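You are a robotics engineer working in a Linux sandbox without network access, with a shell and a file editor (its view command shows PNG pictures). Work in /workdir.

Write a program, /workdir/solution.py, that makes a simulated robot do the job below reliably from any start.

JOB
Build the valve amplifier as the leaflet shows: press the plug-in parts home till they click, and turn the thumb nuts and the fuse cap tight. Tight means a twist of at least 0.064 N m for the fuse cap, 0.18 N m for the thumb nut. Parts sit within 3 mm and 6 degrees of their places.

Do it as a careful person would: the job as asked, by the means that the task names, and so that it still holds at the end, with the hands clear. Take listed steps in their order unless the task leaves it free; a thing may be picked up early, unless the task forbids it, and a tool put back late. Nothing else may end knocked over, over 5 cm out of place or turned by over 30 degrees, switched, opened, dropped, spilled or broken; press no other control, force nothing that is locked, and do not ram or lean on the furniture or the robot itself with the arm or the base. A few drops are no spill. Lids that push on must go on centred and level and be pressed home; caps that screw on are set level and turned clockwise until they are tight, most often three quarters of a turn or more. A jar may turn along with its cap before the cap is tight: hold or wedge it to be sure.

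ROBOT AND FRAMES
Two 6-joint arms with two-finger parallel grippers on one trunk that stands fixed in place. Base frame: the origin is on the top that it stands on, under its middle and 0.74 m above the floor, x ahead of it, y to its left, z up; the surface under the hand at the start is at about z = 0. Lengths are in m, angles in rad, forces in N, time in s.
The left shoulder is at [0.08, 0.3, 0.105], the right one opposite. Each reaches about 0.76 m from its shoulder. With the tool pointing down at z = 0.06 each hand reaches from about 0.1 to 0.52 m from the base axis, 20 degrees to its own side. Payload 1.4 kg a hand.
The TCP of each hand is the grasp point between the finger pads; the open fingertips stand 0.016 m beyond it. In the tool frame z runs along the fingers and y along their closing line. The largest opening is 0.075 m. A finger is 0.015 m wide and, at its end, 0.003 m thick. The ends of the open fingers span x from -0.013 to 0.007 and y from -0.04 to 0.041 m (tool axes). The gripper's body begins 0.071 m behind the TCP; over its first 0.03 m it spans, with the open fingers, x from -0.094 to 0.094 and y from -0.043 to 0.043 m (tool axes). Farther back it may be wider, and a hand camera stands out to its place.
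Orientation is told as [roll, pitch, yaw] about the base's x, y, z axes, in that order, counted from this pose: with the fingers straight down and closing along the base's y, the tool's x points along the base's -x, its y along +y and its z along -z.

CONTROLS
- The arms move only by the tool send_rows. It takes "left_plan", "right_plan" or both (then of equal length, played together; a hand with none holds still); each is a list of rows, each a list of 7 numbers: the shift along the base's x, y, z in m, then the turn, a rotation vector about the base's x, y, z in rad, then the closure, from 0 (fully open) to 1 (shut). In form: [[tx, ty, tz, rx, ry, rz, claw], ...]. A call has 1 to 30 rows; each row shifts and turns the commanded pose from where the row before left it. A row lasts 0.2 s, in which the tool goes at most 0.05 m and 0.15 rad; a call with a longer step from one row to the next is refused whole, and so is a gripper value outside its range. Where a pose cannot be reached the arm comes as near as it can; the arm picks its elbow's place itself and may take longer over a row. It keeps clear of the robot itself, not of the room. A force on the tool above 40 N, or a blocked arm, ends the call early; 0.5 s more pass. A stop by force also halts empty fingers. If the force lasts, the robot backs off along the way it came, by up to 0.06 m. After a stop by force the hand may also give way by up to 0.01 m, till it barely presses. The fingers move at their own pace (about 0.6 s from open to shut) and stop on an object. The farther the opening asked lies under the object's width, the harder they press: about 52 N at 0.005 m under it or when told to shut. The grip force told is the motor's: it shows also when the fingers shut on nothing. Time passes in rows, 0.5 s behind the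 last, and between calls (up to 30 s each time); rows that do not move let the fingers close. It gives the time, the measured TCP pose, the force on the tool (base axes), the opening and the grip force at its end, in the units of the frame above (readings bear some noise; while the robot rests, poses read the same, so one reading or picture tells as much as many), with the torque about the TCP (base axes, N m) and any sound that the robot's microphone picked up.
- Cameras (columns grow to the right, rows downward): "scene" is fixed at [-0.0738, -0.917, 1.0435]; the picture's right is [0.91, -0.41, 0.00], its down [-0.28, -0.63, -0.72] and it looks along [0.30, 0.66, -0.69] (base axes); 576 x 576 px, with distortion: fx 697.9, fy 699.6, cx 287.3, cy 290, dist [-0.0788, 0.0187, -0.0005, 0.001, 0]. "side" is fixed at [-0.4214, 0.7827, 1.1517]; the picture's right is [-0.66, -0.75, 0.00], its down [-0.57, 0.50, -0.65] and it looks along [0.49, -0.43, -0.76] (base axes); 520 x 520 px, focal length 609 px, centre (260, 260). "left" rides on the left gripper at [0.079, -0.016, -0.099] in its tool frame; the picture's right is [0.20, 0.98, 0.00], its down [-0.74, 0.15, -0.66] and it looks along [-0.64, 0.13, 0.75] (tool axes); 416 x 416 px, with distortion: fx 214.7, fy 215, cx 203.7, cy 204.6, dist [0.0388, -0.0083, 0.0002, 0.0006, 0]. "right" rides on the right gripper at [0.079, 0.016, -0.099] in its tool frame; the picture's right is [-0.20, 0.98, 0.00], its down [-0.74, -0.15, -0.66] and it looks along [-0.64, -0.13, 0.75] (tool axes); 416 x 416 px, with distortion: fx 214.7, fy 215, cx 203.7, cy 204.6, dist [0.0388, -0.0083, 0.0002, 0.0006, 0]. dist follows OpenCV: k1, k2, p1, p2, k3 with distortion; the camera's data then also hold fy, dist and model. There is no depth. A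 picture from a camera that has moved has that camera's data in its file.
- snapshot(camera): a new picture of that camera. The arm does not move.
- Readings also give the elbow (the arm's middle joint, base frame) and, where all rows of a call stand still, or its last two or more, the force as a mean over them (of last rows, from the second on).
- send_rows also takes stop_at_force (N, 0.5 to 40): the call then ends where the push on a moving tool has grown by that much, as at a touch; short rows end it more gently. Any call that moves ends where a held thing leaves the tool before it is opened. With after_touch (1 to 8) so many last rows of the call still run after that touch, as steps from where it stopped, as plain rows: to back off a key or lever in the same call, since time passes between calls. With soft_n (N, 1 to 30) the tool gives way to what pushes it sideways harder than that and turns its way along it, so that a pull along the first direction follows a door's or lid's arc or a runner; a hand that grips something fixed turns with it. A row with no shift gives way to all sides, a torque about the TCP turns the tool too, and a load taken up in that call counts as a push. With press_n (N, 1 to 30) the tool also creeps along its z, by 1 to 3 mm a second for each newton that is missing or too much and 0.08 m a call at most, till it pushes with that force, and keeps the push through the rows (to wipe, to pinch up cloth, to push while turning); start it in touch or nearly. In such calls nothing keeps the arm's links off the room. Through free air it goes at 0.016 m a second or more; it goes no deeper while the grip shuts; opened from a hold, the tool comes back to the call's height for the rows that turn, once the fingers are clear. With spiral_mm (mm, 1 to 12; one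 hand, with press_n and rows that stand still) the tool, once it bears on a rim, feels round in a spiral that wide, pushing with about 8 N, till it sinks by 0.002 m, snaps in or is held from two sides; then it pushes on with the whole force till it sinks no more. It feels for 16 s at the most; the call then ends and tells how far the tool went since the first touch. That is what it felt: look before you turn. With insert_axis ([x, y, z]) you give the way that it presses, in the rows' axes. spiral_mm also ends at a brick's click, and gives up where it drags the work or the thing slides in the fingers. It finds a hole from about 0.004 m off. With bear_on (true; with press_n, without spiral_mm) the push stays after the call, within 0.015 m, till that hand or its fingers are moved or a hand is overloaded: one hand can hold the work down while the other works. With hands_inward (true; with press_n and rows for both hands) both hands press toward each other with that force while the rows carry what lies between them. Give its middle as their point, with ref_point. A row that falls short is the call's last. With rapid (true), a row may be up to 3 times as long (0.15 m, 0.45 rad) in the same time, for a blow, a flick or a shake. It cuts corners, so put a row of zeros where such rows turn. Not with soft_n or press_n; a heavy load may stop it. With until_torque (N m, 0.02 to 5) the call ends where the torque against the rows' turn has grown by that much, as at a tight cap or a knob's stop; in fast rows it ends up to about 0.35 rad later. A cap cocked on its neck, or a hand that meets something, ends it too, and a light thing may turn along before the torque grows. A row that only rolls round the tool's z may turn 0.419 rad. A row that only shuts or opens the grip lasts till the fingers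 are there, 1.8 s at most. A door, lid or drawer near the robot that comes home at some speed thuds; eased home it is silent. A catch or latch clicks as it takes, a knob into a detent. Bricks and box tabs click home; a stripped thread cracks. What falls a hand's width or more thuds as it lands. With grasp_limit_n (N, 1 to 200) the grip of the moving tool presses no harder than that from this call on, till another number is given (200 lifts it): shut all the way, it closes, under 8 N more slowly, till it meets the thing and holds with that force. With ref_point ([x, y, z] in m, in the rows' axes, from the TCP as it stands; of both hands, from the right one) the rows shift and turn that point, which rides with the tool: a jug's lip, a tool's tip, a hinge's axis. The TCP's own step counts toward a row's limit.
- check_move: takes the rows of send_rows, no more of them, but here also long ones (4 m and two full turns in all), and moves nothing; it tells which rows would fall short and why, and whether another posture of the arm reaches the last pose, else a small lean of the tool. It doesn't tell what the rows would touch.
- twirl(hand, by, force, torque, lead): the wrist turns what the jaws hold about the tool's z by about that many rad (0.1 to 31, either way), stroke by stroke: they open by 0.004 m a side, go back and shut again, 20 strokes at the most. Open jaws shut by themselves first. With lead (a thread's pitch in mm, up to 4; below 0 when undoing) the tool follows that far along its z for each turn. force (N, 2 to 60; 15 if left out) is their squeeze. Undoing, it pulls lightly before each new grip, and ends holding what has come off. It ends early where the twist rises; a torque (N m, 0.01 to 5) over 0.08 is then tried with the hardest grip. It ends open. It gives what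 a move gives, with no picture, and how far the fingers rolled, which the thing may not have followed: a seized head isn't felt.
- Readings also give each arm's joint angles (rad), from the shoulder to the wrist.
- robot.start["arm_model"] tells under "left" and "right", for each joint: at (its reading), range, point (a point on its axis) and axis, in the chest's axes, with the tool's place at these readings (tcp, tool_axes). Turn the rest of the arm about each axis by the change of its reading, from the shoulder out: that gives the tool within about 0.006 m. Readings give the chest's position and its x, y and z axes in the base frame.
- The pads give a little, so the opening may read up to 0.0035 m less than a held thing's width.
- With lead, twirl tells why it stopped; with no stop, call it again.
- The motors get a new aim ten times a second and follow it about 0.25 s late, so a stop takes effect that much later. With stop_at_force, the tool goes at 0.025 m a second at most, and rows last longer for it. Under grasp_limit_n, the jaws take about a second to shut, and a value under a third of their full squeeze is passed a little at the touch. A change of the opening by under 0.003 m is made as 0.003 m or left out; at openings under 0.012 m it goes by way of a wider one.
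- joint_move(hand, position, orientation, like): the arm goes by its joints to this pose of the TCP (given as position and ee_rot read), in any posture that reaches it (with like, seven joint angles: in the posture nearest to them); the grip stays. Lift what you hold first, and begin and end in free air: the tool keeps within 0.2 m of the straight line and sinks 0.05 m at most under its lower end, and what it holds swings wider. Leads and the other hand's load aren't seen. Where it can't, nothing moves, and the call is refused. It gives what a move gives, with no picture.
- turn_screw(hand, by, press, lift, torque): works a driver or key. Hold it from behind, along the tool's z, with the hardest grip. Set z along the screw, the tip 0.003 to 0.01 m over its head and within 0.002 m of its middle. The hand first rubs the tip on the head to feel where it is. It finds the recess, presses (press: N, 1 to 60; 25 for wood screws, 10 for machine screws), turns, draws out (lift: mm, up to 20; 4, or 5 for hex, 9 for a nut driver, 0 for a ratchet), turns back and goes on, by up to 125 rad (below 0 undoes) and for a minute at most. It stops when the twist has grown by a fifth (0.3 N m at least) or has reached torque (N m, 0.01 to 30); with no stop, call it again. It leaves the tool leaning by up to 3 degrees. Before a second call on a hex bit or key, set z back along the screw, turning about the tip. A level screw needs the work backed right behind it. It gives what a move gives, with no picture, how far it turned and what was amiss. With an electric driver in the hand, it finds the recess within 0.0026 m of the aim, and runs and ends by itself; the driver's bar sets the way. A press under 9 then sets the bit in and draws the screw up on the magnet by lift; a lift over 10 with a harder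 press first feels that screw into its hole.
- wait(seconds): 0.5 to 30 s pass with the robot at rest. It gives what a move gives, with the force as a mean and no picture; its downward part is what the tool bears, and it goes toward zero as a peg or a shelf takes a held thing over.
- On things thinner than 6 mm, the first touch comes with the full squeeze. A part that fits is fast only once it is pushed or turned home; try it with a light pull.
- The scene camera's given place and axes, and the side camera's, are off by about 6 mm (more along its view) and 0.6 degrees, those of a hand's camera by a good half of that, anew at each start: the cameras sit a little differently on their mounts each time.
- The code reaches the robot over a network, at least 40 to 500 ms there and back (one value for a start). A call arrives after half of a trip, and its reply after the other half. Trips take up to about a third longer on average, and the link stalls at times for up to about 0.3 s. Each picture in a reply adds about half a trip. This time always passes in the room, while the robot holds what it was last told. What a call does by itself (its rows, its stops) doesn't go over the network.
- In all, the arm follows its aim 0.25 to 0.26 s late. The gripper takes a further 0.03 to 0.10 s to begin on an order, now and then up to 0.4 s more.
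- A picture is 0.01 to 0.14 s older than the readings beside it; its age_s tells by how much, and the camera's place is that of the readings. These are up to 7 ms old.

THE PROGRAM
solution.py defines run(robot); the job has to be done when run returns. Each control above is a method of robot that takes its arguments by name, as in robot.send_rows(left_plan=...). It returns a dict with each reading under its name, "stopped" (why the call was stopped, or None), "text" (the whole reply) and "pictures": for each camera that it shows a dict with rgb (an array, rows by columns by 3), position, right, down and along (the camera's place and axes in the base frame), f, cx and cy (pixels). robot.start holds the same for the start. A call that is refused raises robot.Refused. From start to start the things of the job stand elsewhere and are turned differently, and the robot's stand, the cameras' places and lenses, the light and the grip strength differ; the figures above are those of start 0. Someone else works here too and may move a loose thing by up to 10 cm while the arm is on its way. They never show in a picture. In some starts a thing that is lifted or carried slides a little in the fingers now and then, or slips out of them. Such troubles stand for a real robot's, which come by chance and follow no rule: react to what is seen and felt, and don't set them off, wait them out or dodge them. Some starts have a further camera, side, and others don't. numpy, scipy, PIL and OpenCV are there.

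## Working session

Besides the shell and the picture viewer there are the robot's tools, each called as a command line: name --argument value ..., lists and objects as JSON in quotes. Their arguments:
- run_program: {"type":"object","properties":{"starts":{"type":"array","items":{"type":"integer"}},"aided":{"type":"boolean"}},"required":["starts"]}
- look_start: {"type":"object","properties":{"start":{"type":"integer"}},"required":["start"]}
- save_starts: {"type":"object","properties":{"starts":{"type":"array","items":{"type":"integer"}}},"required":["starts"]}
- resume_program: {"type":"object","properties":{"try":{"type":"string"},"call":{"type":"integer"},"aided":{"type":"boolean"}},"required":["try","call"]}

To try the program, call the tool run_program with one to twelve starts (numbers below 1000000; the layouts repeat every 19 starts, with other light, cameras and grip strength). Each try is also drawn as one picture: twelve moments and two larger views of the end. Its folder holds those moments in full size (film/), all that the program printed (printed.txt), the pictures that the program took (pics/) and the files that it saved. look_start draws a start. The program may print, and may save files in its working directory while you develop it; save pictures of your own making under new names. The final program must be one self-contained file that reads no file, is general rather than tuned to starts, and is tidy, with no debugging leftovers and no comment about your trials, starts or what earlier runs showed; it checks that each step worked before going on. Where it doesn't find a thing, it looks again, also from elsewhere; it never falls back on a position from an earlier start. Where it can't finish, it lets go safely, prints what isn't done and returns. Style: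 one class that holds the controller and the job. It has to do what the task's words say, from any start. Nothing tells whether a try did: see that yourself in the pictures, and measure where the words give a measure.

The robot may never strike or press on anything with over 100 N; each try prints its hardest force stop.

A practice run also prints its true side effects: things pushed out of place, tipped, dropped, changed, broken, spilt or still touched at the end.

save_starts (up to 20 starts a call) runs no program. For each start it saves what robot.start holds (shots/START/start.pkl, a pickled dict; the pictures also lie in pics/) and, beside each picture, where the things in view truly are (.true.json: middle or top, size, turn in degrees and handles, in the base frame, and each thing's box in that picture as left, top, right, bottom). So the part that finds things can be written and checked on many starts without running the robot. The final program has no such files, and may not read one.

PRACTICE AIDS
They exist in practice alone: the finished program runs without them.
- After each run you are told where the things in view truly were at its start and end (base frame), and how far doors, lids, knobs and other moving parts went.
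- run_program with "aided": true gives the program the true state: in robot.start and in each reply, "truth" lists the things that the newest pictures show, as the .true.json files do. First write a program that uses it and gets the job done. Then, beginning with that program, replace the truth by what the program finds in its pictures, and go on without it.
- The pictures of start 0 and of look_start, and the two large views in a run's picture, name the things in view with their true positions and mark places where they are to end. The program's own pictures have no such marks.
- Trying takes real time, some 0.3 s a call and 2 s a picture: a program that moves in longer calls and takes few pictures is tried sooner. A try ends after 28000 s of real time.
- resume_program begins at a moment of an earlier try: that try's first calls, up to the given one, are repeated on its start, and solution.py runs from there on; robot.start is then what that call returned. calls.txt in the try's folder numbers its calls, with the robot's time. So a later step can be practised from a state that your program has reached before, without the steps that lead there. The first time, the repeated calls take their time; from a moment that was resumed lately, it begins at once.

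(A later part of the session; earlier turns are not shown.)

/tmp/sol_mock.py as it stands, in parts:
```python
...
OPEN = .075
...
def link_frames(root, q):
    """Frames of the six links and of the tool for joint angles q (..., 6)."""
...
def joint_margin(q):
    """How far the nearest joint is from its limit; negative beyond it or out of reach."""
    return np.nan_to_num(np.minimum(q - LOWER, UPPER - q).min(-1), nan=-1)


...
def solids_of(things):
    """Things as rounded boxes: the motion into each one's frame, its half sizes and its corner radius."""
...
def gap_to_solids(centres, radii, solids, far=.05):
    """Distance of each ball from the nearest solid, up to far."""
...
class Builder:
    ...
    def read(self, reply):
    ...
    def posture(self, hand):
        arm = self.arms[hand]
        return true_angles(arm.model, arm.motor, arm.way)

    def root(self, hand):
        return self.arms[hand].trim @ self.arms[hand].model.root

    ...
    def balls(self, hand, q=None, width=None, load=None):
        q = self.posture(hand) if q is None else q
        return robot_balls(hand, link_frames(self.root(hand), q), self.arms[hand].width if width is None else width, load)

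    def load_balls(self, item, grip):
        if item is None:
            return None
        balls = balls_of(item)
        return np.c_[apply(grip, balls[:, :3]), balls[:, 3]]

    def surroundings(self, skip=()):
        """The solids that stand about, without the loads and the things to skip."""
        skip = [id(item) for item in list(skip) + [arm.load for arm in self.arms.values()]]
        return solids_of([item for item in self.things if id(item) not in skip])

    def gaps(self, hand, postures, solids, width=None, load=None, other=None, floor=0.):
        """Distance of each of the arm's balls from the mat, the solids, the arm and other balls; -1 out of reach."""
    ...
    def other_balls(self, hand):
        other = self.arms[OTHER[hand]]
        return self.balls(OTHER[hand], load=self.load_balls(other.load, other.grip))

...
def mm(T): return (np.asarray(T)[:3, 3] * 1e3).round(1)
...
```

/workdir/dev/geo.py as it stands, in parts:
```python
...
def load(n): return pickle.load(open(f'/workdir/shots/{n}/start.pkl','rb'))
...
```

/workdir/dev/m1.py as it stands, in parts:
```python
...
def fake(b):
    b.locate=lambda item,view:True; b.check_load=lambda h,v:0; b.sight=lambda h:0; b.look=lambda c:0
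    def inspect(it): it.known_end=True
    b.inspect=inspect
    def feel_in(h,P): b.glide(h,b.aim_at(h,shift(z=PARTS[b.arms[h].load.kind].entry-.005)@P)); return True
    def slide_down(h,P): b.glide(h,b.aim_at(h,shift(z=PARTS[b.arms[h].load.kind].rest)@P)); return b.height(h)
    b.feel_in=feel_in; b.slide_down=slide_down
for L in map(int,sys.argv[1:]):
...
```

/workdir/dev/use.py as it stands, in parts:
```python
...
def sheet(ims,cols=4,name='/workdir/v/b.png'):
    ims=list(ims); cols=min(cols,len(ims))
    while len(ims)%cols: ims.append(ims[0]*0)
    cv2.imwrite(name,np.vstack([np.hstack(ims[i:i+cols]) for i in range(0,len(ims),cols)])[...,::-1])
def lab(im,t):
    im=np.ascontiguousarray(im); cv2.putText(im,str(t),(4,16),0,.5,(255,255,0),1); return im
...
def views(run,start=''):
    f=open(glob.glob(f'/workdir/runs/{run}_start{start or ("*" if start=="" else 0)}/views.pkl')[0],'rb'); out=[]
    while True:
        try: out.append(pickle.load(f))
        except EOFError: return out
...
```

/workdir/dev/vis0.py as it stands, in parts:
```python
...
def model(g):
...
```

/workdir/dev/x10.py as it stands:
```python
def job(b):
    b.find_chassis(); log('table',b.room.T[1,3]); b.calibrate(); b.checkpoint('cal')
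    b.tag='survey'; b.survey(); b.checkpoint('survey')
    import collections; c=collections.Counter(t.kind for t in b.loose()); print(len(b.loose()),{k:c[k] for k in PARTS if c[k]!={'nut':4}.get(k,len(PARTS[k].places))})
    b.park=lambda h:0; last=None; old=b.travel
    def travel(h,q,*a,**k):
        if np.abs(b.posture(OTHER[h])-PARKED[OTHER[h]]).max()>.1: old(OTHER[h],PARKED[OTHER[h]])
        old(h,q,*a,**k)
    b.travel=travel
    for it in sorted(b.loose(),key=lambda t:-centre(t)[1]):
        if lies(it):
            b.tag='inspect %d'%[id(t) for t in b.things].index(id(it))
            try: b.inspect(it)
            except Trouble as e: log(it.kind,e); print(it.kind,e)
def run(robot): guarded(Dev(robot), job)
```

resume_program --try "025_start35" --call 264 --aided true

```text
start 35: the program ran to its end; ended at 639 s after 71 calls; force stops 0; side effects: kit nut0 is still touched; picture: runs/027_start35/film.png
truly, at the start (base frame, m): amplifier chassis middle [0.32, -0.07, 0.055], turned -90.0 degrees; output transformer middle [0.49, -0.052, 0.021], turned 141.0 degrees; output transformer middle [0.357, -0.348, 0.021], turned -149.0 degrees; valve guard middle [0.299, -0.487, 0.017], turned -2.0 degrees; rectifier valve middle [0.563, 0.187, 0.015], turned 36.0 degrees; fuse cap middle [0.473, -0.336, 0.012], turned -5.0 degrees; input valve middle [0.286, 0.122, 0.011], turned -26.0 degrees; output valve middle [0.506, 0.06, 0.011], turned -174.0 degrees; screening can middle [0.085, 0.066, 0.013], turned 81.0 degrees; capacitor middle [0.547, 0.323, 0.018], turned 151.0 degrees; fluted knob middle [0.46, -0.554, 0.01], turned 18.0 degrees; thumb nut middle [0.436, -0.41, 0.007], turned -96.0 degrees; thumb nut middle [0.529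, -0.34, 0.007], turned 152.0 degrees; input valve middle [0.443, 0.329, 0.011], turned 43.0 degrees; output valve middle [0.163, 0.283, 0.011], turned 133.0 degrees; screening can middle [0.255, 0.249, 0.013], turned -44.0 degrees
truly, at the end (base frame, m): amplifier chassis middle [0.32, -0.07, 0.055], turned -90.0 degrees; output transformer middle [0.49, -0.052, 0.021], turned 141.0 degrees; output transformer middle [0.395, -0.188, 0.073], turned 121.0 degrees; valve guard middle [0.299, -0.487, 0.017], turned -2.0 degrees; rectifier valve middle [0.563, 0.187, 0.015], turned 36.0 degrees; fuse cap middle [0.473, -0.336, 0.012], turned -5.0 degrees; input valve middle [0.286, 0.122, 0.011], turned -26.0 degrees; output valve middle [0.506, 0.06, 0.011], turned -174.0 degrees; screening can middle [0.085, 0.066, 0.013], turned 81.0 degrees; capacitor middle [0.547, 0.323, 0.018], turned 151.0 degrees; fluted knob middle [0.46, -0.554, 0.01], turned 18.0 degrees; thumb nut middle [0.395, -0.188, 0.101], turned 142.0 degrees; thumb nut middle [0.529, -0.34, 0.007], turned 152.0 degrees; input valve middle [0.443, 0.329, 0.011], turned 43.0 degrees; output valve middle [0.163, 0.283, 0.011], turned 133.0 degrees; screening can middle [0.255, 0.249, 0.013], turned -44.0 degrees
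wall 114 cpu 1 calls 71 pics 34
```

```bash
cd /workdir; cat runs/027_start35/log.txt | cut -c1-300
```

```text
   sight right [ 0.1 -0.1 -0.1  0.3  0.4 -0.8] 0.56 260
shut roll 0.00 M 0.110 yaw 138.0 [0.395, -0.188, 0.101] w 24.5 g 41.3 []
{'name': 'thumb nut', 'centre': [0.395, -0.188, 0.101], 'size': [0.026, 0.026, 0.014], 'yaw': 138.0, 'tilt': 0, 'foot_top_z': [0.094, 0.108]}
1 0 roll 0.11 M 0.190 yaw 138.0 [0.395, -0.188, 0.101] w 24.5 g 41.5 []
1 1 roll 0.20 M 0.200 yaw 138.0 [0.395, -0.188, 0.101] w 24.5 g 41.1 []
1 2 roll 0.35 M 0.250 yaw 138.0 [0.395, -0.188, 0.101] w 24.5 g 41.2 []
1 3 roll 0.72 M 0.350 yaw 138.0 [0.395, -0.188, 0.101] w 24.5 g 41.0 []
1 4 roll 1.13 M 0.340 yaw 137.0 [0.395, -0.188, 0.101] w 24.5 g 41.2 []
1 5 roll 1.92 M 0.360 yaw 137.0 [0.395, -0.188, 0.101] w 24.5 g 41.7 []
1 6 roll 2.32 M 0.320 yaw 137.0 [0.395, -0.188, 0.101] w 24.5 g 41.8 []
1 7 roll 2.81 M 0.380 yaw 136.0 [0.395, -0.188, 0.101] w 24.5 g 40.7 []
1 8 roll 3.53 M 0.360 yaw 136.0 [0.395, -0.188, 0.101] w 24.5 g 41.3 []
1 9 roll 4.08 M 0.330 yaw 135.0 [0.395, -0.188, 0.101] w 24.5 g 41.5 []
-1 0 roll 4.38 M 0.300 yaw 135.0 [0.395, -0.188, 0.101] w 24.5 g 41.8 []
-1 1 roll 4.52 M 0.130 yaw 135.0 [0.395, -0.188, 0.101] w 24.5 g 41.2 []
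-1 2 roll 4.46 M 0.080 yaw 135.0 [0.395, -0.188, 0.101] w 24.5 g 42.2 []
-1 3 roll 4.37 M 0.010 yaw 135.0 [0.395, -0.188, 0.101] w 24.5 g 41.5 []
-1 4 roll 4.24 M -0.080 yaw 135.0 [0.395, -0.188, 0.101] w 24.5 g 42.2 []
-1 5 roll 4.15 M -0.120 yaw 135.0 [0.395, -0.188, 0.101] w 24.5 g 41.2 []
-1 6 roll 3.90 M -0.150 yaw 135.0 [0.395, -0.188, 0.101] w 24.5 g 41.9 []
-1 7 roll 3.40 M -0.200 yaw 135.0 [0.395, -0.188, 0.101] w 24.5 g 41.3 []
-1 8 roll 2.80 M -0.260 yaw 135.0 [0.395, -0.188, 0.101] w 24.5 g 40.9 []
-1 9 roll 2.40 M -0.230 yaw 136.0 [0.395, -0.188, 0.101] w 24.5 g 41.4 []
-1 10 roll 1.91 M -0.290 yaw 136.0 [0.395, -0.188, 0.101] w 24.5 g 41.2 []
-1 11 roll 1.24 M -0.240 yaw 136.0 [0.395, -0.188, 0.101] w 24.5 g 41.1 []
-1 12 roll 0.74 M -0.310 yaw 136.0 [0.395, -0.188, 0.101] w 24.5 g 41.7 []
-1 13 roll 0.29 M -0.270 yaw 137.0 [0.395, -0.188, 0.101] w 24.5 g 41.1 []
-1 14 roll -0.57 M -0.330 yaw 138.0 [0.395, -0.188, 0.101] w 24.5 g 41.2 []
-1 15 roll -1.06 M -0.320 yaw 138.0 [0.395, -0.188, 0.101] w 24.5 g 41.2 []
-1 16 roll -1.90 M -0.320 yaw 139.0 [0.395, -0.188, 0.101] w 24.5 g 41.4 []
-1 17 roll -2.52 M -0.320 yaw 139.0 [0.395, -0.188, 0.101] w 24.5 g 40.7 []
-1 18 roll -3.00 M -0.330 yaw 140.0 [0.395, -0.188, 0.101] w 24.5 g 41.1 []
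-1 19 roll -3.62 M -0.290 yaw 140.0 [0.395, -0.188, 0.101] w 24.5 g 41.3 []
-1 20 roll -4.50 M -0.280 yaw 141.0 [0.395, -0.188, 0.101] w 24.5 g 41.3 []
-1 21 roll -5.43 M -0.250 yaw 142.0 [0.395, -0.188, 0.101] w 24.5 g 41.3 []
```

```bash
cd /workdir; cat > dev/m1.sh <<'EOF'
cd /workdir; cp solution.py /tmp/sol_mock.py; A=(); B=(); i=0; for s in "$@"; do if (( i%2 )); then B+=($s); else A+=($s); fi; i=$((i+1)); done
export OMP_NUM_THREADS=1 OPENBLAS_NUM_THREADS=1 SOL=/tmp/sol_mock.py
python3 dev/m1.py "${A[@]}" > /tmp/o1 2>&1 & python3 dev/m1.py "${B[@]}" > /tmp/o2 2>&1; wait; cat /tmp/o1 /tmp/o2 | sort -n
EOF
chmod +x dev/m1.sh; timeout 570 dev/m1.sh $(seq 0 18) | cut -c1-900
```

```text
0 566s cpu 20  capacitor0 fit0.5 routeinf bring[] !!no free way for the right arm[fetch, relay, pick_up, look_from, park, travel]; output valve1 fit0.1 route3.1 bring[] !!no free way for the left arm[fetch, hand_over, travel];
1 591s cpu 16  capacitor0 fit0.1 route2.6 bring[] !!no free way for the right arm[fetch, pick_up, look_from, park, travel]; can0 fit1.0 route2.2 bring[(inf)] !!the right hand has no room at the cans place[insert, bring];
2 725s cpu 28  rectifier0 fit0.0 route2.8 bring[(inf)] !!the right hand has no room at the rectifiers place[insert, bring];RRRR guard0 fit0.5 route7.8 bring[(0.3)] !!no free way for the left arm[insert, bring, travel];R
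3 742s cpu 23 RRR input valve1 fit0.0 route2.2 bring[(inf)] !!the right hand has no room at the input valves place[insert, bring];R can0 fit0.5 route3.4 bring[] !!no free way for the left arm[fetch, hand_over, travel];R guard0 fit0.5 route7.8 bring[(0.1)];R
4 704s cpu 32 RRRRR input valve0 fit0.0 route3.5 bring[(inf)] !!the right hand has no room at the input valves place[insert, bring];R output valve1 fit0.0 routeinf bring[] !!no free way for the right arm[fetch, relay, pick_up, look_from, park, travel];RR guard0 fit0.6 route6.6 bring[(0.7)] !!no free way for the left arm[insert, bring, travel];
5 542s cpu 24 R capacitor1 fit0.0 route1.8 bring[] !!out of the left arms reach[fetch, pick_up, glide, line, reach_or_fail]; guard0 fit0.5 route4.2 bring[(0.7)] !!no free way for the right arm[insert, bring, travel]; nut3 fit0.5 routeinf bring[] !!no hand gets hold of the nut[fetch, relay]; knob1 fit1.0 route3.5 bring[(0.2)] !!no free way for the right arm[insert, bring, travel];
6 681s cpu 20 RRR
7 631s cpu 19 RR knob0 fitinf route bring[] !!no hand has room at the knobs place[fetch];
8 643s cpu 31 R rectifier0 fit0.2 route1.0 bring[] !!out of the right arms reach[fetch, pick_up, glide, line, reach_or_fail];R input valve0 fit0.0 route2.8 bring[(inf)] !!the right hand has no room at the input valves place[insert, bring];R output valve1 fit0.1 routeinf bring[] !!no hand gets hold of the output valve[fetch, relay];RR guard0 fit0.7 routeinf bring[(0.6)] !!no free way for the left arm[insert, bring, travel]; nut3 fit0.7 route1.7 bring[(0.2)] !!no free way for the left arm[insert, bring, travel];
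9 710s cpu 26 RR capacitor0 fit0.1 route3.8 bring[] !!the hands cannot meet to pass on the capacitor[fetch, hand_over, plan_meeting];RR output valve0 fit0.1 route1.5 bring[(inf)] !!the right hand has no room at the output valves place[insert, bring];RRR guard0 fit0.7 routeinf bring[(0.7)] !!no free way for the left arm[insert, bring, travel]; nut3 fit0.7 route bring[] !!no nut is to be seen[fetch];
10 747s cpu 24 RR capacitor0 fit0.1 routeinf bring[] !!no free way for the left arm[fetch, relay, set_down, travel];RRRRRRR guard0 fit0.8 routeinf bring[] !!the hands cannot meet to pass on the guard[fetch, hand_over, plan_meeting];
11 659s cpu 16 R
12 762s cpu 22  capacitor0 fit0.0 route1.7 bring[] !!no free way for the right arm[fetch, pick_up, look_from, park, travel];RRRRRR guard0 fit0.6 routeinf bring[(0.2)]; nut3 fit1.1 route bring[] !!no nut is to be seen[fetch];R
13 640s cpu 19 R can1 fit0.6 route5.0 bring[(0.7)];
14 639s cpu 16 R guard0 fit0.6 route4.9 bring[] !!the hands cannot meet to pass on the guard[fetch, hand_over, plan_meeting];R
15 680s cpu 17 R nut1 fit2.4 route2.4 bring[(1.2)] r50@-15;R
16 593s cpu 14  input valve1 fit0.0 route bring[] !!no input valve is to be seen[fetch];
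17 607s cpu 16 RR output valve1 fit0.0 route2.5 bring[] !!no free way for the right arm[fetch, pick_up, look_from, park, travel];
18 618s cpu 18 R rectifier0 fit0.1 route0.7 bring[] !!no free way for the right arm[fetch, pick_up, look_from, travel]; capacitor1 fit0.0 route4.6 bring[(0.7)] !!out of the right arms reach[insert, release, let_go, glide, line, reach_or_fail];R output valve1 fit0.0 route2.0 bring[(0.4)] !!out of the right arms reach[insert, release, let_go, glide, line, reach_or_fail];
```

```bash
cd /workdir; python3 - <<'EOF'
s=open('dev/m1.py').read()
s=s.replace("    b.feel_in=feel_in;","""    old=b.travel
    def travel(h,goal,margin=.012,**kw):
        try: old(h,goal,margin,**kw)
        except Trouble:
            if os.environ.get('D'):
                a=b.arms[h]; W=max(a.width,OPEN*(1-a.claw)); print('   TRAVEL',h,margin,a.load and a.load.kind)
                for q in (b.posture(h),goal):
                    g=b.gaps(h,[q],b.surroundings(),W,b.load_balls(a.load,a.grip),b.other_balls(h))[0]; k=g.argmin(); c,r=b.balls(h,q,W,b.load_balls(a.load,a.grip))
                    d=[(round(gap_to_solids(c[k+3][None],r[k+3],solids_of([t]))[0]*1e3),t.kind) for t in b.things if t is not a.load]
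                    print('     q',q.round(2).tolist(),'jm %.2f'%joint_margin(q-a.model.zero),'tcp',mm(link_frames(b.root(h),q)[6]),'gap %.1f'%(g.min()*1e3),'ball',k+3,c[k+3]*1e3,min(d))
            raise
    b.travel=travel
    b.feel_in=feel_in;""")
open('dev/m1.py','w').write(s)
EOF
D=1 dev/m1.sh 0 1 2 3 4 5 8 10 12 17 18 >/dev/null; cat /tmp/o1 /tmp/o2 | cut -c1-200 | grep -v "cpu"
```

```text
   TRAVEL right 0.02 None
     q [1.2, 0.82, 0.59, 1.64, -0.24, -1.93] jm -0.18 tcp [306.8 118.2 169.2] gap -1000.0 ball 3 [  80.  -249.1  144.2] (50, 'can')
     q [-0.5, -0.35, 1.55, 1.2, 0.0, 0.0] jm 0.26 tcp [ 290.2 -429.   300.1] gap 50.0 ball 3 [  62.  -303.2  156.7] (50, 'can')
   TRAVEL left 0.012 output valve
     q [0.58, 1.14, 0.41, 1.28, -0.11, -1.24] jm -0.15 tcp [564.4 555.4  62.5] gap -1000.0 ball 3 [113.1 335.5 129.2] (50, 'can')
     q [-0.62, 0.47, 1.37, 0.62, -0.2, -1.58] jm 0.46 tcp [451.1 -73.  160.2] gap 50.0 ball 3 [ 92.9 275.2 152.5] (50, 'can')
   TRAVEL left 0.012 guard
     q [-0.64, -0.01, 2.18, -0.55, 0.18, -1.57] jm 0.44 tcp [451.1  -3.9 270.1] gap 50.0 ball 3 [ 74.7 292.  154.2] (50, 'can')
     q [0.36, -0.15, 2.15, 1.4, -0.5, -1.08] jm 0.14 tcp [245.9 252.1 129. ] gap 4.7 ball 115 [265.5 261.2 122.5] (5, 'output valve')
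   TRAVEL right 0.02 None
     q [0.93, 0.84, 0.58, 1.61, 0.27, 1.99] jm -0.15 tcp [280.5 142.9 158.9] gap -1000.0 ball 3 [  87.8 -255.3  140.1] (50, 'can')
     q [-0.5, -0.35, 1.55, 1.2, 0.0, 0.0] jm 0.26 tcp [ 284.7 -427.8  296.3] gap 50.0 ball 3 [  55.8 -302.6  153.4] (50, 'can')
   TRAVEL left 0.012 guard
     q [-0.75, -0.27, 2.65, -0.58, 0.64, -1.63] jm 0.29 tcp [390.2  81.5 180.8] gap 29.8 ball 23 [313.3 146.4 168.9] (30, 'output valve')
     q [0.57, 0.07, 1.96, 1.45, -0.45, -0.93] jm 0.06 tcp [279.5 316.  129. ] gap 4.7 ball 116 [299.3 150.4 122.5] (5, 'output valve')
   TRAVEL left 0.012 guard
     q [0.27, 0.12, 2.46, -1.0, -0.78, -1.71] jm 0.34 tcp [470.1 264.1 204.9] gap 35.8 ball 15 [275.3 364.5 197.3] (36, 'output valve')
     q [0.52, 0.07, 1.96, 1.39, -0.49, -1.05] jm 0.08 tcp [287.8 309.5 129. ] gap 4.7 ball 139 [318.6 145.6 122.5] (5, 'output valve')
   TRAVEL left 0.012 nut
     q [-0.94, 1.08, 0.46, 1.35, 0.02, -0.1] jm -0.08 tcp [ 353.3 -112.6   59. ] gap -1000.0 ball 3 [ 88.6 251.3 130.8] (50, 'can')
     q [0.28, -0.18, 1.94, 1.13, -0.02, 0.1] jm 0.33 tcp [283.4 369.8 139. ] gap 17.0 ball 113 [287.4 370.7 123. ] (17, 'chassis')
   TRAVEL right 0.02 None
     q [1.21, 0.93, 0.4, 1.64, -0.36, -2.01] jm -0.15 tcp [326.5 145.5 169.1] gap -1000.0 ball 3 [  78.8 -244.3  132.3] (50, 'can')
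     q [-0.5, -0.35, 1.55, 1.2, 0.0, 0.0] jm 0.31 tcp [ 288.5 -426.9  293.4] gap 50.0 ball 3 [  60.  -302.   149.7] (50, 'can')
   TRAVEL right 0.012 None
     q [1.27, 1.06, 0.47, 1.48, -0.53, -1.82] jm -0.07 tcp [322.  171.9 118.5] gap -1000.0 ball 3 [  70.2 -237.2  133.6] (50, 'can')
     q [0.56, 0.92, 0.82, 0.96, 0.35, -0.95] jm 0.28 tcp [513.6  21.2  59.6] gap 26.9 ball 41 [488.7  28.3  43.7] (27, 'rectifier')
   TRAVEL right 0.02 None
     q [1.21, 0.78, 0.64, 1.63, -0.25, -1.92] jm -0.10 tcp [301.3 117.5 169.2] gap -1000.0 ball 3 [  79.5 -247.4  141.4] (50, 'can')
     q [-0.5, -0.35, 1.55, 1.2, 0.0, 0.0] jm 0.33 tcp [ 292.1 -425.5  294.9] gap 50.0 ball 3 [  62.8 -300.4  152.7] (50, 'can')
   TRAVEL left 0.012 can
     q [0.58, 1.08, 0.47, 1.36, 0.2, -1.25] jm -0.08 tcp [516.6 592.5  61.4] gap -1000.0 ball 3 [115.3 335.4 130.2] (50, 'can')
     q [-0.66, 0.92, 0.86, 0.69, -0.64, -1.1] jm 0.31 tcp [ 440.9 -158.6  125.1] gap 50.0 ball 3 [108.9 263.4 137. ] (50, 'can')
   TRAVEL right 0.012 guard
     q [-1.03, 0.78, 0.96, 1.32, 0.12, -0.96] jm 0.19 tcp [ 278.9 -692.4   66. ] gap 29.8 ball 120 [ 416.1 -682.6   59.5] (30, 'cradle')
     q [-0.23, -0.16, 1.93, 1.39, 0.14, -1.77] jm 0.12 tcp [ 283.6 -369.3  129. ] gap 4.7 ball 140 [ 264.3 -379.2  122.5] (5, 'output valve')
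   TRAVEL right 0.012 knob
     q [-1.23, 1.19, 0.42, 1.32, 0.53, 1.97] jm -0.13 tcp [ 363.5 -794.4   61. ] gap -1000.0 ball 3 [  83.7 -359.6  122.8] (50, 'can')
     q [1.08, -0.59, 2.53, 1.11, -0.56, -1.74] jm 0.28 tcp [ 240.7 -225.   100.2] gap 7.8 ball 75 [ 254.9 -214.    90.9] (8, 'guard')
   TRAVEL left 0.012 capacitor
     q [0.55, 1.08, 0.46, 1.29, 0.13, -0.36] jm -0.08 tcp [506.9 583.1  57.6] gap -1000.0 ball 3 [110.7 334.3 125.2] (50, 'can')
     q [-1.24, 0.38, 1.62, 0.79, 0.02, -0.07] jm 0.75 tcp [187.6 -84.5  57.6] gap 40.0 ball 115 [186.8 -82.5  57.6] (50, 'can')
   TRAVEL right 0.02 None
     q [1.06, 0.75, 0.69, 1.66, -0.11, -1.95] jm -0.14 tcp [336.6  75.  159. ] gap -1000.0 ball 3 [  86.6 -252.3  140.9] (50, 'can')
     q [-0.5, -0.35, 1.55, 1.2, 0.0, 0.0] jm 0.32 tcp [ 290.8 -427.2  294.1] gap 50.0 ball 3 [  62.6 -301.1  151.1] (50, 'can')
```

```bash
cd /workdir; python3 - <<'EOF'
exec(open('/workdir/dev/use.py').read())
import pickle
d=pickle.load(open('shots/16/start.pkl','rb'))
print([ (j['range']) for j in d['arm_model']['left']['joints']] if 'joints' in d['arm_model']['left'] else d['arm_model']['left'])
D=[d for d in views('025','35') if d['tag']=='guard']
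print([(d['n'],d['camera']) for d in D])
ims=[lab(cv2.resize(d['rgb'],(600,600),interpolation=cv2.INTER_CUBIC),d['n']) for d in [D[0],D[1],D[2],D[6],D[-2],D[-1]]]
sheet(ims,3)
EOF
```

```text
{'at': [0.00419, 0.43145, 0.0, 1.27618, 1.42436, 1.56573, 0.01274], 'range': [[-2.58309, 3.01942], [-1.53589, 2.05949], [0.0, 0.0], [0.03491, 3.05433], [-1.53589, 1.53589], [0.03491, 3.10669], [-2.05949, 2.05949]], 'point': [[0.06, 0.3, -0.0409], [0.08, 0.2999, 0.0], [0.08, 0.2999, 0.0], [0.1904, 0.2994, 0.2398], [0.4413, 0.2984, 0.2659], [0.4815, 0.2982, 0.1923], [0.4423, 0.2982, 0.1566]], 'axis': [[0.0, 0.0, -1.0], [0.0042, 1.0, 0.0], [0.0, 0.0, 0.0], [0.0042, 1.0, 0.0], [0.0042, 1.0, 0.0], [0.9999, -0.0042, 0.0096], [-0.0095, 0.0052, 0.9999]], 'slides': [False, False, False, False, False, False, False], 'tcp': [0.3996, 0.2972, 0.0252], 'tool_axes': [[-0.9999, -0.0086, -0.0095], [-0.0085, 1.0, -0.0053], [0.0095, -0.0052, -0.9999]]}
[(266, 'right'), (272, 'right'), (274, 'right'), (276, 'right'), (286, 'right'), (291, 'right'), (295, 'right'), (299, 'right'), (301, 'right'), (311, 'right'), (316, 'right'), (320, 'right'), (324, 'right'), (326, 'right'), (338, 'right'), (345, 'right'), (349, 'right')]
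```

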